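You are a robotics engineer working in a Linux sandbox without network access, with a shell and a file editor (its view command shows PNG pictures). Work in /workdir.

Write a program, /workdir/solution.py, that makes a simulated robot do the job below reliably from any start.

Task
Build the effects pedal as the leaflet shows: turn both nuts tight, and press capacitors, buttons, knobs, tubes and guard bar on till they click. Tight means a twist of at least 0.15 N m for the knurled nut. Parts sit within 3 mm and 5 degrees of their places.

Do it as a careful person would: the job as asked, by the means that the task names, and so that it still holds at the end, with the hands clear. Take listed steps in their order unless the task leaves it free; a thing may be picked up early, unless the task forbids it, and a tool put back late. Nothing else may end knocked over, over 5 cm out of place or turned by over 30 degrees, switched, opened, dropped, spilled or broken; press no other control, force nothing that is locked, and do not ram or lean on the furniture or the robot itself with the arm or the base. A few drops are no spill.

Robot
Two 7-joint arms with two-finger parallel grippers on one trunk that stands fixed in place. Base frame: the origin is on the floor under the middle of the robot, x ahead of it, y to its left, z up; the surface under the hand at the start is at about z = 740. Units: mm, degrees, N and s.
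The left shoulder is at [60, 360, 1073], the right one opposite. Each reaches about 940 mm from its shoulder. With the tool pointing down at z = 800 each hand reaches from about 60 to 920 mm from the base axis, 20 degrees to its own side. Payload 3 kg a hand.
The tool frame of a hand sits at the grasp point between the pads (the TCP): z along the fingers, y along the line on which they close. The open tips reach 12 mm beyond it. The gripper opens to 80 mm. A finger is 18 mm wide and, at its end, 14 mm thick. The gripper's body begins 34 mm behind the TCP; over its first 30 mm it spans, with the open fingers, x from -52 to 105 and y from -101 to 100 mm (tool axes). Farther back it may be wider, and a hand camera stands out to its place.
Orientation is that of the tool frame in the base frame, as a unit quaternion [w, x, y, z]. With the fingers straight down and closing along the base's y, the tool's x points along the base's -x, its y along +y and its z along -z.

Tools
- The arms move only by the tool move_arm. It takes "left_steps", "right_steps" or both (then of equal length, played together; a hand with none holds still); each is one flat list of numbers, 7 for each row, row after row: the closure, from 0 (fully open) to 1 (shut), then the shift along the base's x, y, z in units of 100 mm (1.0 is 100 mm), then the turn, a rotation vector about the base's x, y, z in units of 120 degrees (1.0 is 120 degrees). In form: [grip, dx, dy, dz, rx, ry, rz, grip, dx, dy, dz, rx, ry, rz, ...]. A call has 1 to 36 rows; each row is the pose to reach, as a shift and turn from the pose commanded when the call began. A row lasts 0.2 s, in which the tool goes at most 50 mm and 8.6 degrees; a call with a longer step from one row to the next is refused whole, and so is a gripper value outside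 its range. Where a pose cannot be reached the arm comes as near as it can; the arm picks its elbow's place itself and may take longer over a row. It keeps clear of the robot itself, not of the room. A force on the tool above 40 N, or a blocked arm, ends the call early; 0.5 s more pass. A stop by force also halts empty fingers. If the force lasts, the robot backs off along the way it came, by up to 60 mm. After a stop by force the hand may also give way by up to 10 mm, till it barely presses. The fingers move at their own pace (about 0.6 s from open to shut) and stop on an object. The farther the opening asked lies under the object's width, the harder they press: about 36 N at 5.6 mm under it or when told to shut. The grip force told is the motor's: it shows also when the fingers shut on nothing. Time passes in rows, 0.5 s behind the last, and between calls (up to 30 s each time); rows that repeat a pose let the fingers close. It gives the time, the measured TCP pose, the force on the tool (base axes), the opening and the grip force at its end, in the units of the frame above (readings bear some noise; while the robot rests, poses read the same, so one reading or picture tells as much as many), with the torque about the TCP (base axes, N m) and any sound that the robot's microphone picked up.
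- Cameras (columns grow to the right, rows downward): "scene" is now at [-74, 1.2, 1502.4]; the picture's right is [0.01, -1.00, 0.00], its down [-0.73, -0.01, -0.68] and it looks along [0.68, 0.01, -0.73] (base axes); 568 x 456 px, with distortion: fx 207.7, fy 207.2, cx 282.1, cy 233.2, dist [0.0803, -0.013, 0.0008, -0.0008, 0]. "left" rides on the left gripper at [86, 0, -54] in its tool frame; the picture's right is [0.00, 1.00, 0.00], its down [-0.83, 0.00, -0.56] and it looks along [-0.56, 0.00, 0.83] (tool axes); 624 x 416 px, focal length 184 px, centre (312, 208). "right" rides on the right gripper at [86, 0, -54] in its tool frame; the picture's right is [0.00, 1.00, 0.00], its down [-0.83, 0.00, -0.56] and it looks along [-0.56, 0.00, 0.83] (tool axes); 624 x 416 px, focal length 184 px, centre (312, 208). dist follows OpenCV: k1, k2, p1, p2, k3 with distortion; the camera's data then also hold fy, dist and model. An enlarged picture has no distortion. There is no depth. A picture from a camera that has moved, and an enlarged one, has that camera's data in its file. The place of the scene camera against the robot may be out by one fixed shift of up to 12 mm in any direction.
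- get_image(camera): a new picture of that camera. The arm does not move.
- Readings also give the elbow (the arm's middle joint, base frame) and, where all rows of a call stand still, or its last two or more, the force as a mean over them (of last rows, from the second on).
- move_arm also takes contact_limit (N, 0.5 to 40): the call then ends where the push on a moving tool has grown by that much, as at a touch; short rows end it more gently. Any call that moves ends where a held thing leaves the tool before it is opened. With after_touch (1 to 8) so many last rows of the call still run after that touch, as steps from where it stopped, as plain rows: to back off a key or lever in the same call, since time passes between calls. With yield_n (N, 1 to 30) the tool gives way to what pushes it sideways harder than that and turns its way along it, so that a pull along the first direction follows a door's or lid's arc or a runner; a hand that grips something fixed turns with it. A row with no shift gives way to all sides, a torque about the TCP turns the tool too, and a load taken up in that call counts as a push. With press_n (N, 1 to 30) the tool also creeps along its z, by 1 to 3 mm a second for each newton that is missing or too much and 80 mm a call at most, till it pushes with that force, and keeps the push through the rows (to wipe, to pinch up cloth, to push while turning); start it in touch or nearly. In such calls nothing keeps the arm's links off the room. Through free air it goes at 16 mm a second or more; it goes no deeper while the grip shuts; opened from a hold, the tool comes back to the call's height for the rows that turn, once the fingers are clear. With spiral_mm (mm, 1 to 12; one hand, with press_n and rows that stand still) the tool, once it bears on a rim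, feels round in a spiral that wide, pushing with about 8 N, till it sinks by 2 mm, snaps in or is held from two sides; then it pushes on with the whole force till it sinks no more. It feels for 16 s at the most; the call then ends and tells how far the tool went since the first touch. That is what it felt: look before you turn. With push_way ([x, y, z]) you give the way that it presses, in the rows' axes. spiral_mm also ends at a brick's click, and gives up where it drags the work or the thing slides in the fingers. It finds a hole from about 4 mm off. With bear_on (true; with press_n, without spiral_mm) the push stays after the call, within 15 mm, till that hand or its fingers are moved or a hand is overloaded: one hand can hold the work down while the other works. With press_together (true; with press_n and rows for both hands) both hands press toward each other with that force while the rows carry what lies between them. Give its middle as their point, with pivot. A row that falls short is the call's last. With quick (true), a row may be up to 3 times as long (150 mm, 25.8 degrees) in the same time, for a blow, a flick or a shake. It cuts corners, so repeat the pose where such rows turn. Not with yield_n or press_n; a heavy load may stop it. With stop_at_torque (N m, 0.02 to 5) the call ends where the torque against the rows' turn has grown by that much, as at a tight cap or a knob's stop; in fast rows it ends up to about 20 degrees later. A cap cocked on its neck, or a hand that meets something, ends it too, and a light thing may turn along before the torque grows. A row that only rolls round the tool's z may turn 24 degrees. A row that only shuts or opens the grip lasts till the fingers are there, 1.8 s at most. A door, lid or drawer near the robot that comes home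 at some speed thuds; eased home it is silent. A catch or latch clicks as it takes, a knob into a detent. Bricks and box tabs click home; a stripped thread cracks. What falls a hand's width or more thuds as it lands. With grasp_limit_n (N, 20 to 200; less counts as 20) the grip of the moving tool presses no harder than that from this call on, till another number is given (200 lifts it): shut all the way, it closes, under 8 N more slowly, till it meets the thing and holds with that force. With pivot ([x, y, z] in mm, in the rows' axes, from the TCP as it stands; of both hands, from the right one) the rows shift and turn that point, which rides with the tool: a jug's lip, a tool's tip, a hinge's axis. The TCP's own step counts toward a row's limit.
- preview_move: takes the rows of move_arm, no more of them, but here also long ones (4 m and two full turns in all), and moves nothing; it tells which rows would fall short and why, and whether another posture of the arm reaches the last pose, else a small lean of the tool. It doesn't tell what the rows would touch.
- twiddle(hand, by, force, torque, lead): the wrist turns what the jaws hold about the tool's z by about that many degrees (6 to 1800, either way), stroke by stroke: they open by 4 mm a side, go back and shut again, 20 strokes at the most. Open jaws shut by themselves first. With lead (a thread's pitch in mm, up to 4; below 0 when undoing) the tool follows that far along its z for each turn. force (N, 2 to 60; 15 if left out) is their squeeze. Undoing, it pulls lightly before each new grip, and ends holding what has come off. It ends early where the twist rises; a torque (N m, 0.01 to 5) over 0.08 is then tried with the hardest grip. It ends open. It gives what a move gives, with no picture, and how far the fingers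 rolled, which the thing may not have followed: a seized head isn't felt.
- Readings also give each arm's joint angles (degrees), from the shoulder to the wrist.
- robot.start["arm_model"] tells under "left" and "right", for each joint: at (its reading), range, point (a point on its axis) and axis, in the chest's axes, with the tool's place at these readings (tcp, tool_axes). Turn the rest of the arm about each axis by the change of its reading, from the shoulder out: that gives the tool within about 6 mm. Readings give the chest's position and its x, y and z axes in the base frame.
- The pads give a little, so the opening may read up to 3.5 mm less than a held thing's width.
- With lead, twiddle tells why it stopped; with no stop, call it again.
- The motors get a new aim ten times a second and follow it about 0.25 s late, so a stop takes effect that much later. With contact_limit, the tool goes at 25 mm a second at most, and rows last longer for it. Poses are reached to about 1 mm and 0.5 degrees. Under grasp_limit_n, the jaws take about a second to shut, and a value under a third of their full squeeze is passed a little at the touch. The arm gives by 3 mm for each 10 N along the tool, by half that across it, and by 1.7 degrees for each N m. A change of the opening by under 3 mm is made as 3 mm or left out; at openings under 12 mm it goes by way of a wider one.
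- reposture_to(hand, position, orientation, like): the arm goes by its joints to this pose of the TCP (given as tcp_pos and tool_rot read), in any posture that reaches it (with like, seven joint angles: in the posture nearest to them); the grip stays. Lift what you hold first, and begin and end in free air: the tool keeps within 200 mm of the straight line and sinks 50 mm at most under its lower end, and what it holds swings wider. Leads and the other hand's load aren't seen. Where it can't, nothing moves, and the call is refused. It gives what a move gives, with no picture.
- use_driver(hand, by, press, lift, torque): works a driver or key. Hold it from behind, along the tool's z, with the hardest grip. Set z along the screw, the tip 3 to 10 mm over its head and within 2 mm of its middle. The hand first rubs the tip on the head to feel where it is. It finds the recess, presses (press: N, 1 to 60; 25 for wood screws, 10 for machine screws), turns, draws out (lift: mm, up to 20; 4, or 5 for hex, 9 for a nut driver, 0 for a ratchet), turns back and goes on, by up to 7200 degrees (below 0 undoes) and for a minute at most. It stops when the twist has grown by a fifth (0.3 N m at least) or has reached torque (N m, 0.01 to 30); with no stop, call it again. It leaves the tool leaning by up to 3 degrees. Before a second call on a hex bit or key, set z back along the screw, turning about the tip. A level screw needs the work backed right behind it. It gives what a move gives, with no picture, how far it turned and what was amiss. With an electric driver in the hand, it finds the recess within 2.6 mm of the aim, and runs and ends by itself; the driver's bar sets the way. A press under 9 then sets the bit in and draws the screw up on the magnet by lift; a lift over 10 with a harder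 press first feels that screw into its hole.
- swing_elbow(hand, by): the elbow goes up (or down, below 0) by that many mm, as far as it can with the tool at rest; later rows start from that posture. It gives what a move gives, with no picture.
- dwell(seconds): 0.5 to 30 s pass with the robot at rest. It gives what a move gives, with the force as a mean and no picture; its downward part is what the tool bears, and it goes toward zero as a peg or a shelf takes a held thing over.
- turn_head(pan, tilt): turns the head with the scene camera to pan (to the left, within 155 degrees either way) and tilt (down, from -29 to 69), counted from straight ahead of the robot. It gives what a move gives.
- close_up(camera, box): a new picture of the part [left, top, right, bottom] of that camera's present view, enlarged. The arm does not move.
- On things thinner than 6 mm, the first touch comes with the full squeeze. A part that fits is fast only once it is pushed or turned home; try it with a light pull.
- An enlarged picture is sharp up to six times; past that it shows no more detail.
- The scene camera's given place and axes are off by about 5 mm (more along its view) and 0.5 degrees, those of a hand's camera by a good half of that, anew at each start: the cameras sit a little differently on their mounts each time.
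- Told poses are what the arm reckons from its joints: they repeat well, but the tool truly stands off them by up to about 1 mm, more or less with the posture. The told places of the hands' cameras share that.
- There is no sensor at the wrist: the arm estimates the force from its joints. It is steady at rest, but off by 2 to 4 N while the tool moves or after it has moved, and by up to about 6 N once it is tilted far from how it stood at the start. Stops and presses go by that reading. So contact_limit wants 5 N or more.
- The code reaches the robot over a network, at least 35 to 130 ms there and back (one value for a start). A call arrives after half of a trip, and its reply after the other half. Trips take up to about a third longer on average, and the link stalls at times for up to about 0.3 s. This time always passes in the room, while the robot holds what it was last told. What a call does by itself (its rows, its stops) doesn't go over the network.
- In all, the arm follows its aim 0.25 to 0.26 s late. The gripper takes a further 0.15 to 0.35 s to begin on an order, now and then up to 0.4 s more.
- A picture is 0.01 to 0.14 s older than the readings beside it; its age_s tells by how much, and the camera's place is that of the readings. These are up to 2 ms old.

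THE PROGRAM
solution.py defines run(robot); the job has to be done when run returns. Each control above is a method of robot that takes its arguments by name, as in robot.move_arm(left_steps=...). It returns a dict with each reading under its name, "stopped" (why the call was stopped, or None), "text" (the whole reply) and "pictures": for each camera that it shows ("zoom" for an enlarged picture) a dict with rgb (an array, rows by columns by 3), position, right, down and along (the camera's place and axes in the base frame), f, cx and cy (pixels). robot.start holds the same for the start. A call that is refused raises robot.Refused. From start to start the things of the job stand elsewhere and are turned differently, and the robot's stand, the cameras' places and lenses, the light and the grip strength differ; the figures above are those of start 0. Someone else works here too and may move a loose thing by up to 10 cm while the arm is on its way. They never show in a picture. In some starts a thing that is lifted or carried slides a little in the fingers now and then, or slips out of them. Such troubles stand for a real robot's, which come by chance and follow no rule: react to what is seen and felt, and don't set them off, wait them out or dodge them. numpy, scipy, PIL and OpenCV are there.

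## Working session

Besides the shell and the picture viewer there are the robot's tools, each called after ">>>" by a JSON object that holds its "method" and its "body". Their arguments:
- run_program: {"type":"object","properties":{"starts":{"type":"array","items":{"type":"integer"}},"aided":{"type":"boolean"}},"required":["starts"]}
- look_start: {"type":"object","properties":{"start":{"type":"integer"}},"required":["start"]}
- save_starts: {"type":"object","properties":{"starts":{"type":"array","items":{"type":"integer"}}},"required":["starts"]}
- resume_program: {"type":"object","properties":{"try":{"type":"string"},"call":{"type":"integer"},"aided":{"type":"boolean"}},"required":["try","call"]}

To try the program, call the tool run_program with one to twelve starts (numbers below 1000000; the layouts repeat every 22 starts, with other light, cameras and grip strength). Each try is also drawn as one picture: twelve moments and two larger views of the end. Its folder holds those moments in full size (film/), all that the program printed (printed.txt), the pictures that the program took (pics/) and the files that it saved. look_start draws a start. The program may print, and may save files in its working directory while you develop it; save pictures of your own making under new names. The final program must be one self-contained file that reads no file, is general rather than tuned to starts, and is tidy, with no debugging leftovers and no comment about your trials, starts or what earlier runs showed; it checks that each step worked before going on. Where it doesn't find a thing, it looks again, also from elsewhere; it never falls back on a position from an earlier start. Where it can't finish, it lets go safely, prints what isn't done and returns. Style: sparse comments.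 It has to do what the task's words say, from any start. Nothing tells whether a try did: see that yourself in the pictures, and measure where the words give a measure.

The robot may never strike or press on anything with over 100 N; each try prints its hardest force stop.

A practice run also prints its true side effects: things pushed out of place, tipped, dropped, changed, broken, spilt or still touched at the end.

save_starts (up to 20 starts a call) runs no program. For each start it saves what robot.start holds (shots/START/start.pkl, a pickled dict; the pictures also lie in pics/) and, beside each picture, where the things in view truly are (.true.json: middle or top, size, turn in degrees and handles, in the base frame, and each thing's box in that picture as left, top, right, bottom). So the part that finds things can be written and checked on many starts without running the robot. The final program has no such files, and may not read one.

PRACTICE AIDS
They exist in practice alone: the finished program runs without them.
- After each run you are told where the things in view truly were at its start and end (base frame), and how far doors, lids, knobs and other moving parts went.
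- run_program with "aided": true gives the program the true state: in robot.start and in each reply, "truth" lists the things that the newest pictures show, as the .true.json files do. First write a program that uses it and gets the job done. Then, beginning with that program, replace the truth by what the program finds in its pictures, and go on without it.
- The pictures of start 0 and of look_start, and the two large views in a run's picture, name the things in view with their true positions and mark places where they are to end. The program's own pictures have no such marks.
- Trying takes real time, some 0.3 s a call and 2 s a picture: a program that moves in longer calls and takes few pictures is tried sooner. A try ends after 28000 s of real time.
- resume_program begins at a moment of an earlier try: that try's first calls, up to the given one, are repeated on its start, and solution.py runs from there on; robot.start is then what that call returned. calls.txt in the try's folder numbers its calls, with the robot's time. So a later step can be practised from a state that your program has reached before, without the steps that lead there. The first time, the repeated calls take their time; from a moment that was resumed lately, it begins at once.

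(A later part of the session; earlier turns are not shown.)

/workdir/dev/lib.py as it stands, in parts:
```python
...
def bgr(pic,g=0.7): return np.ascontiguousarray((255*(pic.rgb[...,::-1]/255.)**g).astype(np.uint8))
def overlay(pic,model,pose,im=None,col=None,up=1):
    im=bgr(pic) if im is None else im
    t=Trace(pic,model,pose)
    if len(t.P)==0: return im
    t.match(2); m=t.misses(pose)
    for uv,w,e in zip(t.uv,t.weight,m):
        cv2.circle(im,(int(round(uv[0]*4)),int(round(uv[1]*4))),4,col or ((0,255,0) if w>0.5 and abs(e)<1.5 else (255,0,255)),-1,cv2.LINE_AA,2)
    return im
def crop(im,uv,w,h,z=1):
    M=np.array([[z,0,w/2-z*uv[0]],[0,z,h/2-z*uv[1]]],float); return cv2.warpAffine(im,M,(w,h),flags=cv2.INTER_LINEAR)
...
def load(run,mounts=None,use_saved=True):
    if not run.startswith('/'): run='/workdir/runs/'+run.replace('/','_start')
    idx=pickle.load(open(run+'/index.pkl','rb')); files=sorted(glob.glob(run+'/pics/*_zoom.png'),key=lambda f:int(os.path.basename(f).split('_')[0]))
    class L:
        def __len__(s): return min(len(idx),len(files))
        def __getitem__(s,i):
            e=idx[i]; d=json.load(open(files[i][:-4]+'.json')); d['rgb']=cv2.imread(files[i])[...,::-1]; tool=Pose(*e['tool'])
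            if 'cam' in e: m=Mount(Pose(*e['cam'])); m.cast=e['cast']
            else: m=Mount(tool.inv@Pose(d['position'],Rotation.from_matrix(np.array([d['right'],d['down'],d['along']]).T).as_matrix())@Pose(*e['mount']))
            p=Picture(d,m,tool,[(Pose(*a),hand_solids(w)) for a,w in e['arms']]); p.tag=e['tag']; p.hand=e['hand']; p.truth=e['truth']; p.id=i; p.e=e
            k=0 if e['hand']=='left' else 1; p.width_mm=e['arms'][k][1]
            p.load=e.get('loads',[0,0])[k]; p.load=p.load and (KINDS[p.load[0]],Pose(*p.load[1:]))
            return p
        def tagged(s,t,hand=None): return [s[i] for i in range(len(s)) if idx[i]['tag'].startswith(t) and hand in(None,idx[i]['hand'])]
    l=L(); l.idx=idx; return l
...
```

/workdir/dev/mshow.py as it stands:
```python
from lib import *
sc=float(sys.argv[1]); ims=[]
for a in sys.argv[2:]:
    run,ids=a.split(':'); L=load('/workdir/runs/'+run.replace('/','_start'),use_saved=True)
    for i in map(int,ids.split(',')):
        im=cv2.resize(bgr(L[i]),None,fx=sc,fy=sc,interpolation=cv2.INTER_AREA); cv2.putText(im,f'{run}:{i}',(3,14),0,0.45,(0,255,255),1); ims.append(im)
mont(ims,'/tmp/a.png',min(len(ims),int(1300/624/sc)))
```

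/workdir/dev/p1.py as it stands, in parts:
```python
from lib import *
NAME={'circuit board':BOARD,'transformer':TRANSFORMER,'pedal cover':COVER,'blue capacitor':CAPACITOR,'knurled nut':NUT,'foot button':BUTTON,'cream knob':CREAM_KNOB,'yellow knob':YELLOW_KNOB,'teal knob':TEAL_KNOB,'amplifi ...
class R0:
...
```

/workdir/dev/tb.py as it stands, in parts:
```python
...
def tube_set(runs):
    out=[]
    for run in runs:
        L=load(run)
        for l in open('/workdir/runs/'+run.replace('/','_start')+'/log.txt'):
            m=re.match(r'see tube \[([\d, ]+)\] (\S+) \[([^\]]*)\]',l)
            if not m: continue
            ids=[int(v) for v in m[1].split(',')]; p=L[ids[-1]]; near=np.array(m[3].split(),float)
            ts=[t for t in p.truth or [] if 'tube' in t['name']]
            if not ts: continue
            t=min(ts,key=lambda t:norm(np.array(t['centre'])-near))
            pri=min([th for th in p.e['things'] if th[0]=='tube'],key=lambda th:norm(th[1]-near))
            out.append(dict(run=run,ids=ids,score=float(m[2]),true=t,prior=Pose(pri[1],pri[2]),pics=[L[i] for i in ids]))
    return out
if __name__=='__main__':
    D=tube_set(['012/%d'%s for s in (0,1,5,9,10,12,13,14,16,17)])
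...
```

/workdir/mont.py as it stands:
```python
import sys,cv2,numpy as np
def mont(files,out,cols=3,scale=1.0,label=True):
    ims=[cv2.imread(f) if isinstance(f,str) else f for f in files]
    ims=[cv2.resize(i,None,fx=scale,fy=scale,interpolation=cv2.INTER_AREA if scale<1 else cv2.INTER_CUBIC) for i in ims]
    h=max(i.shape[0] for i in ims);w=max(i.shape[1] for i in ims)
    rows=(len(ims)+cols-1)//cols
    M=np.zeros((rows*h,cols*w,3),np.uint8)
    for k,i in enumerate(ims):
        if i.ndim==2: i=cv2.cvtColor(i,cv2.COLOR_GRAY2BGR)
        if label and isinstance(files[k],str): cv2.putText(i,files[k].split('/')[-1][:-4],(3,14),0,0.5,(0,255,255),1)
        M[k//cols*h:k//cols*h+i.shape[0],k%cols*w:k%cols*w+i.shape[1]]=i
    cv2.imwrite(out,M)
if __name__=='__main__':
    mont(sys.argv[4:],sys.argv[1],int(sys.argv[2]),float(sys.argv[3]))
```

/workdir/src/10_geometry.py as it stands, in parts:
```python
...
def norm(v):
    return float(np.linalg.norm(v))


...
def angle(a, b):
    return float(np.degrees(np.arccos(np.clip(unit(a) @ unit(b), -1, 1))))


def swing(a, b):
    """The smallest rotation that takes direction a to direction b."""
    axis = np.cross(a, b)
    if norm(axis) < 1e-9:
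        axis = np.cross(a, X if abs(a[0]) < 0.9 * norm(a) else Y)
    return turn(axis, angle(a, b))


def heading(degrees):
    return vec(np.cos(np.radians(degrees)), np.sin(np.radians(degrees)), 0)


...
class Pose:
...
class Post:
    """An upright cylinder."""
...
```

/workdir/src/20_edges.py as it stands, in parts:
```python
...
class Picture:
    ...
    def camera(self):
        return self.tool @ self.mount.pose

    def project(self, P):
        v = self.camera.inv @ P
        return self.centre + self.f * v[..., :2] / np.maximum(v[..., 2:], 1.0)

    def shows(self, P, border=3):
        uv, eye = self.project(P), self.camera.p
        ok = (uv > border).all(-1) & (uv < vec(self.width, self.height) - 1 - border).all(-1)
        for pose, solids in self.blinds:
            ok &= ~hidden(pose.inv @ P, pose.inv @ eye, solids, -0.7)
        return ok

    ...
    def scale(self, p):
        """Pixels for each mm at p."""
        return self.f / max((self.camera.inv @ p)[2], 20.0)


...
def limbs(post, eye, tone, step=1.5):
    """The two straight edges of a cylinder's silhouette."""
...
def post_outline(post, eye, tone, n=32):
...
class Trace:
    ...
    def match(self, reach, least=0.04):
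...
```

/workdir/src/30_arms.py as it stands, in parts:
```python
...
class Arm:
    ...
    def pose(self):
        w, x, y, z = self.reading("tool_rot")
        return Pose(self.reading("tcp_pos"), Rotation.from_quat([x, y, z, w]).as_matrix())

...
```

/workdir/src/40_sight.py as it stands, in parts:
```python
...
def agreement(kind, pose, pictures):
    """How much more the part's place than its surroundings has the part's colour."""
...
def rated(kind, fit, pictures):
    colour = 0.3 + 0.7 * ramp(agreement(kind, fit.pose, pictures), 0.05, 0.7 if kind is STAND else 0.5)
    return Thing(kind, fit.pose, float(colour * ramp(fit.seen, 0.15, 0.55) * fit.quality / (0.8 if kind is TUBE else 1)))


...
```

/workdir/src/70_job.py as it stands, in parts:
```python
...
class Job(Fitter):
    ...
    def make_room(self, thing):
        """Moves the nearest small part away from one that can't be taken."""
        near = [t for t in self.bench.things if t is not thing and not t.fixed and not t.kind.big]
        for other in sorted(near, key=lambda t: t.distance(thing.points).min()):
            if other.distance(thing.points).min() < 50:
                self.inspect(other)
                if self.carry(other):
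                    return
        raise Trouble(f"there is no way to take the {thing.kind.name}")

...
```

View /tmp/a.png

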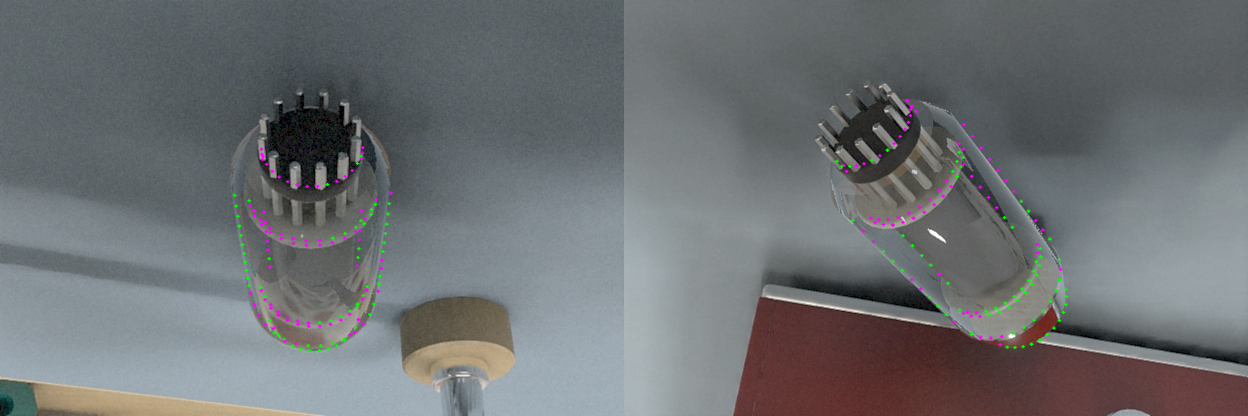

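```bash
cd /workdir/dev; cat > tb2.py <<'E'
from tb import *
D=tube_set(['012/%d'%s for s in (0,1,5,9,10,12,13,14,16,17)])
def tpose(d):
    t=d['true']; ax=heading(t['yaw']-90) if t['tilt']>45 else Z
    return Pose(np.array(t['centre'])+[0,0,0.5],swing(Z,ax))
D=[d for d in D if d['score']>0.05]
for d in D: d['T']=tpose(d); d['view']=angle(d['pics'][-1].camera.p-d['T'].p,d['T'].axis)
D.sort(key=lambda d:d['view'])
core,foot=Post(6.9,(-9,10)),Post(6.4,(-23,-19.6))
discs=[Post(8.85,(12.8*e-0.6,12.8*e+0.6)) for e in SIDES]
old=TUBE.edges
def v1(eye):
    return [post_outline(p,eye,LIGHT) for p in discs]+[post_outline(foot,eye,DARK),limbs(Post(10.6,(-15,17)),eye,ANY,2.5),limbs(core,eye,DARK,2.5),arc(10.3,17.8,eye,-Z,ANY),arc(8,25.4,eye,Z,ANY)]
cap=Post(9,(18,25))
if __name__=='__main__':
  ims=[]
  for name,ed,op in (('old',old,[]),('v1',v1,[core,foot,cap]+discs)):
    TUBE.edges=ed; TUBE.opaque=op; rows=[]
    for d in D:
        f=Fit(TUBE,d['T'],d['pics'][-1:],(2,2,1,3,3,3),(1.5,0.9,0.6)); r=rated(TUBE,f,d['pics'][-1:])
        rows.append((d['view'],f.quality,r.score,norm(f.pose.p-d['T'].p),agreement(TUBE,f.pose,d['pics'][-1:])))
        if name=='v1' and D.index(d)%7==0:
            p=d['pics'][-1]; im=overlay(p,TUBE,f.pose,im=bgr(p,0.6)); ims.append(crop(im,p.project(f.pose.p),320,320,5/p.scale(f.pose.p)))
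    rows=np.array(rows); print(name)
    for lo,hi in ((0,40),(40,60),(60,80),(80,100),(100,120),(120,180)):
        m=(rows[:,0]>=lo)&(rows[:,0]<hi); print(lo,m.sum(),rows[m,1:].mean(0),rows[m,1:].min(0))
  mont(ims,'/tmp/a.png',4)
E
python tb2.py
```

```text
old
0 5 [0.65 0.56 0.77 0.29] [0.64 0.42 0.36 0.19]
40 24 [0.8  0.8  1.25 0.4 ] [0.7  0.34 0.29 0.07]
60 4 [0.6  0.75 1.18 0.68] [0.33 0.39 0.78 0.47]
80 9 [0.7  0.88 1.24 0.83] [0.38 0.47 0.82 0.72]
100 9 [0.78 0.97 1.24 0.76] [0.4  0.5  0.88 0.58]
120 29 [0.73 0.73 1.06 0.47] [ 0.32  0.28  0.55 -0.05]
v1
0 5 [0.71 0.58 0.75 0.28] [0.7  0.39 0.28 0.14]
40 24 [0.67 0.68 1.2  0.4 ] [0.6  0.26 0.3  0.06]
60 4 [0.52 0.64 1.19 0.64] [0.33 0.41 0.37 0.5 ]
80 9 [0.64 0.8  1.44 0.83] [0.37 0.47 1.15 0.72]
100 9 [0.62 0.78 1.24 0.76] [0.38 0.48 0.83 0.59]
120 29 [0.63 0.63 1.08 0.46] [ 0.31  0.24  0.3  -0.05]
```

View /tmp/a.png

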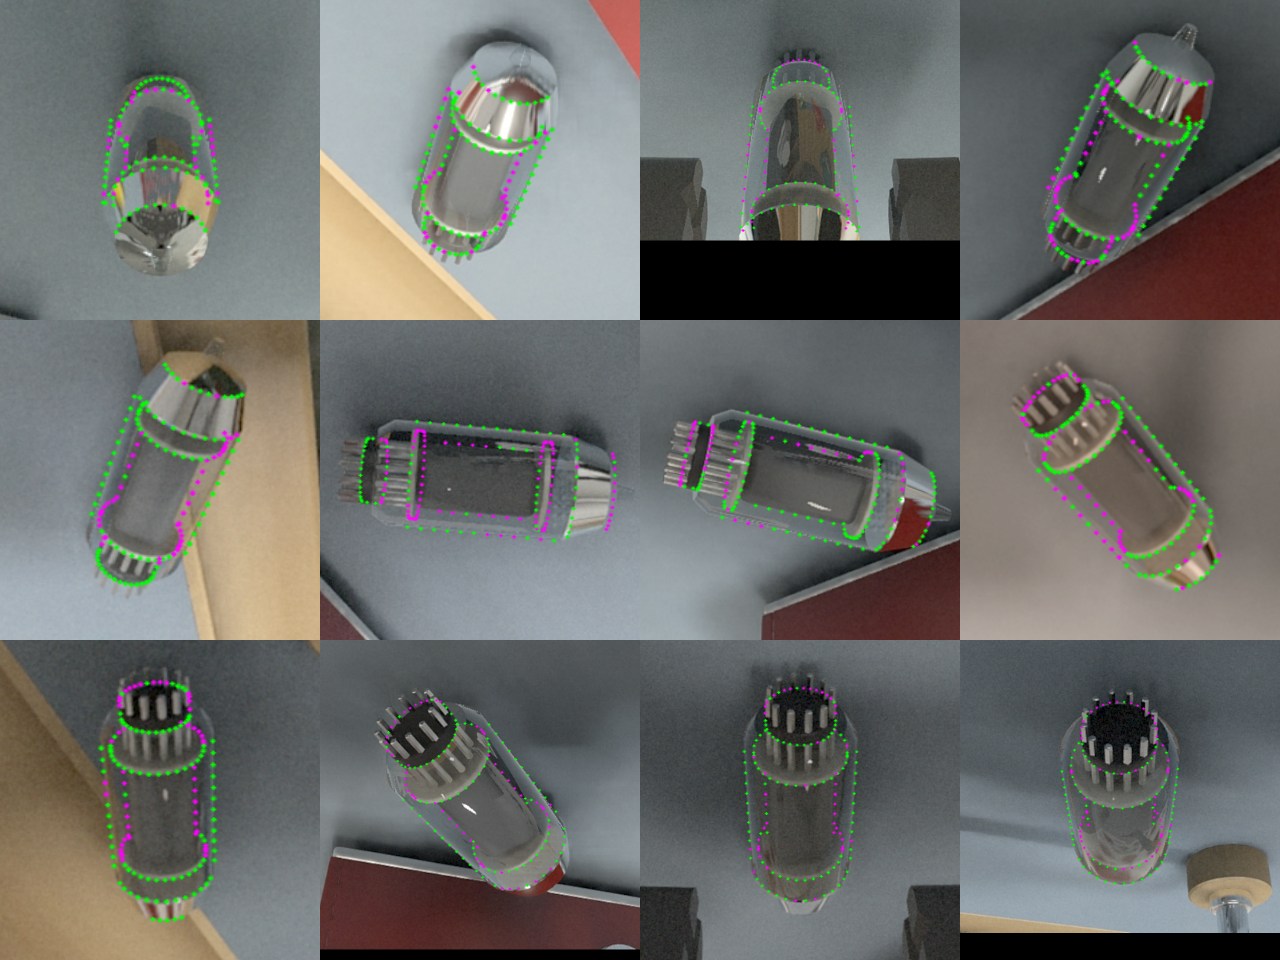

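```bash
cd /workdir/dev; cat p1.py; cat > t.py <<'E'
from lib import *
import re
for r,pat in (('012/10','capacitor'),('012/13','tube'),('012/0','teal knob'),('012/1','tube')):
    last=None
    for l in open('/workdir/runs/'+r.replace('/','_start')+'/log.txt'):
        m=re.match(r'see '+pat+r' \[(\d+)',l)
        if m: last=m[1]
        if 'no way to take the '+pat in l: print(r,last); break
E
python t.py
```

```text
from lib import *
NAME={'circuit board':BOARD,'transformer':TRANSFORMER,'pedal cover':COVER,'blue capacitor':CAPACITOR,'knurled nut':NUT,'foot button':BUTTON,'cream knob':CREAM_KNOB,'yellow knob':YELLOW_KNOB,'teal knob':TEAL_KNOB,'amplifier tube':TUBE,'guard bar':STAND,'pedal base':BASE}
class R0:
    def __init__(s,n): s.start=pickle.load(open(f'/workdir/shots/{n}/start.pkl','rb'))
def world(s,rng):
    B=true_base(s); bench=Bench(B); bench.mat=Pose(B+vec(-20,0,0)); bench.half=vec(169,348.5); bench.bare=bench.inside(bench.cells)>4
    for t in true_things(s):
        if t['name'] not in NAME: continue
        k=NAME[t['name']]; c=np.array(t['centre']); R=turn(Z,t['yaw']+90)
        if k is STAND: bench.things+=[Thing(STAND,Pose(c-34*Z)),Thing(BAR,Pose(c-31*Z))]; continue
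        if k in(BASE,BOARD,COVER): c=c-t['size'][2]/2*Z
        elif k.round and t['tilt']>60: R=turn(Z,t['yaw'])@turn(Y,90)
        elif t['tilt']>15: R=R@turn(R.T@Y,-t['tilt'])
        bench.things.append(Thing(k,Pose(c,R)))
    H=lambda so,p: Thing(Kind('holder',[so],None,None,[],0,25,[]),Pose(B+vec(*p,0)))
    bench.things+=[H(Post(14,(0,12)),p) for p in((-128,-277),(-64,-277))]+[H(Box((-18,18),(-4,4),(0,9)),p) for p in((-103,194),(-103,295))]+[Thing(LEAFLET,Pose(B+vec(200,0,-9)))]
    return bench,B
if __name__=='__main__':
  for s in map(int,sys.argv[1:]):
    t0=time.time(); job=Job(R0(s)); job.bench,B=world(s,None); bench=job.bench; job.base=bench.of(BASE)[0]; out=[]
    for kind in dict.fromkeys(q.kind for q in job.seats):
        for th in job.loose(kind):
            pl=job.planner(kind); r=pl.pick(th,th.pose); txt=''
            if not r or r.cost>14:
                f=fetching(bench,job.arms,th); p=f and putting(bench,f.arm,f.grasp,th,lambda q:pl.pick(th,q))
                txt=f'F{f.arm.name[0]}{f.cost:.0f}' if f else 'NOFETCH'
                if p: th.pose=p.pose; r=pl.pick(th,th.pose)
            free=[q for q in job.seats if q.kind is kind and not q.thing]
            if r:
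                se=pl.taking(job.rig.other(r.arm)) if pl.lying(th.pose) else pl.seating(r.arm,r.grasp)
                seat=min(free,key=lambda q:norm(job.place(q).p-se.pose.p)); txt+=f'{r.arm.name[0]}{"H" if se.arm is not r.arm else ""}{r.cost:.0f}'; ln=angle(se.tool.axis,-Z); txt+=f'^{ln:.0f}' if ln>3 else ''
            else: seat=free[0]; txt+='FAIL'
            th.pose=job.place(seat); seat.thing=th; th.fixed=True; out.append(kind.name[:3]+':'+txt)
    print(s,B[:2].astype(int),'%.0fs'%(time.time()-t0),*out,flush=True)
012/10 46
012/13 141
012/0 426
012/1 142
```

```bash
cd /workdir/dev; python mshow.py 0.66 012/10:46 012/13:141 012/0:426 012/1:142; python - <<'E'
import pickle,numpy as np
np.set_printoptions(precision=1,suppress=True)
for s in (0,1,5,9,10,12,13,14,16,17):
    b=pickle.load(open(f'/workdir/runs/012_start{s}/bench.pkl','rb'))
    l=[t for t in b['things'] if t[0]=='leaflet'][0]
    print(s,b['middle'],'mat',b['mat'][0]-b['middle'],b['half'],'leaflet',l[1]-b['middle'],np.degrees(np.arctan2(l[2][1,0],l[2][0,0])).round())
E
```

```text
0 [655.  -59.9 749.3] mat [-20.5   1.2   0. ] [347.8 168.5] leaflet [196.4 -53.6  -8.9] -1.0
1 [605.1  40.2 749.1] mat [-21.2   0.5   0. ] [348.5 169.2] leaflet [214.7  49.7  -8.9] -1.0
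5 [704.2  -9.6 749.5] mat [-21.5   0.6   0. ] [168.3 348.4] leaflet [ 199.3 -115.6   -8.9] 4.0
9 [454.9  -9.7 749.8] mat [-20.5   0.5   0. ] [347.  168.5] leaflet [216.7  47.8  -8.8] -5.0
10 [754.4  90.7 749.2] mat [-20.5  -0.2   0. ] [349.2 170. ] leaflet [215.8 -38.3  -9. ] -11.0
12 [754.7 -10.2 749.1] mat [-21.3   0.5   0. ] [169.2 348.5] leaflet [212.8  -4.9  -8.9] -5.0
13 [754.2  -9.6 749.5] mat [-19.8  -0.2   0. ] [347.8 169.2] leaflet [205.4  15.2  -8.9] 2.0
14 [604.6  -9.7 749.7] mat [-22.   -0.2   0. ] [347.8 168.5] leaflet [205.2  -3.6  -9. ] -5.0
16 [704.7  39.7 749.5] mat [-19.8   0.5   0. ] [347.  169.2] leaflet [224.2  49.6  -8.9] -12.0
17 [704.6  40.2 749.2] mat [-22.8  -0.2   0. ] [347.8 170.8] leaflet [207.9  81.   -9. ] 7.0
```

View /tmp/a.png

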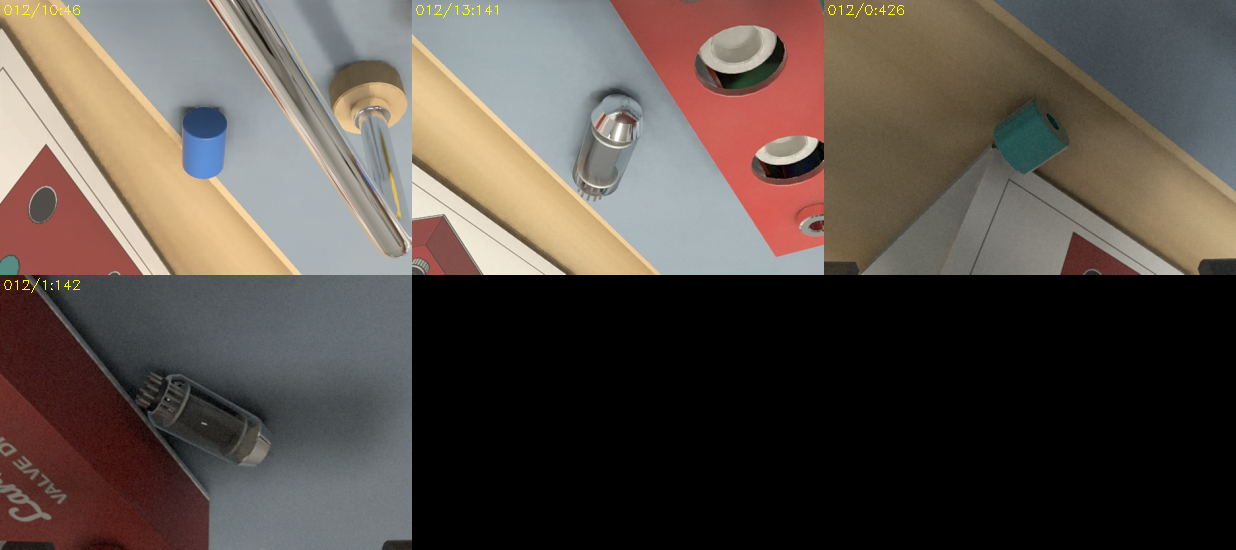

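```bash
cd /workdir/dev; cat > t.py <<'E'
from lib import *
L=load('012/1'); ims=[]
for i in range(166,200):
    p=L[i]; t=[t for t in p.truth if 'bar' in t['name']]
    if t and p.shows(np.array([t[0]['centre']]),40).all():
        print(i,p.hand,t[0],p.scale(np.array(t[0]['centre']))); im=crop(bgr(p),p.project(np.array(t[0]['centre'])),400,300,1.0); cv2.putText(im,str(i),(3,14),0,0.5,(0,255,255)); ims.append(im)
mont(ims[:6],'/tmp/a.png',3)
E
python t.py
```

```text
174 right {'name': 'guard bar', 'centre': [660.0, -192.0, 759.0], 'size': [127.0, 11.0, 63.0], 'yaw': -86.0, 'tilt': 104, 'foot_top_z': [747.0, 772.0]} 2.0675611707693915
179 right {'name': 'guard bar', 'centre': [660.0, -192.0, 759.0], 'size': [127.0, 11.0, 63.0], 'yaw': -86.0, 'tilt': 104, 'foot_top_z': [747.0, 772.0]} 0.660519238613329
180 right {'name': 'guard bar', 'centre': [660.0, -192.0, 759.0], 'size': [127.0, 11.0, 63.0], 'yaw': -86.0, 'tilt': 104, 'foot_top_z': [747.0, 772.0]} 0.660519238613329
182 right {'name': 'guard bar', 'centre': [660.0, -192.0, 759.0], 'size': [127.0, 11.0, 63.0], 'yaw': -86.0, 'tilt': 104, 'foot_top_z': [747.0, 772.0]} 1.6889498446627467
190 right {'name': 'guard bar', 'centre': [660.0, -192.0, 759.0], 'size': [127.0, 11.0, 63.0], 'yaw': -86.0, 'tilt': 104, 'foot_top_z': [747.0, 772.0]} 1.577634326257556
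196 right {'name': 'guard bar', 'centre': [660.0, -192.0, 759.0], 'size': [127.0, 11.0, 63.0], 'yaw': -86.0, 'tilt': 104, 'foot_top_z': [747.0, 772.0]} 0.7615417082737095
197 right {'name': 'guard bar', 'centre': [660.0, -192.0, 759.0], 'size': [127.0, 11.0, 63.0], 'yaw': -86.0, 'tilt': 104, 'foot_top_z': [747.0, 772.0]} 2.031228611805338
198 right {'name': 'guard bar', 'centre': [660.0, -192.0, 759.0], 'size': [127.0, 11.0, 63.0], 'yaw': -86.0, 'tilt': 104, 'foot_top_z': [747.0, 772.0]} 1.2258766205982687
```

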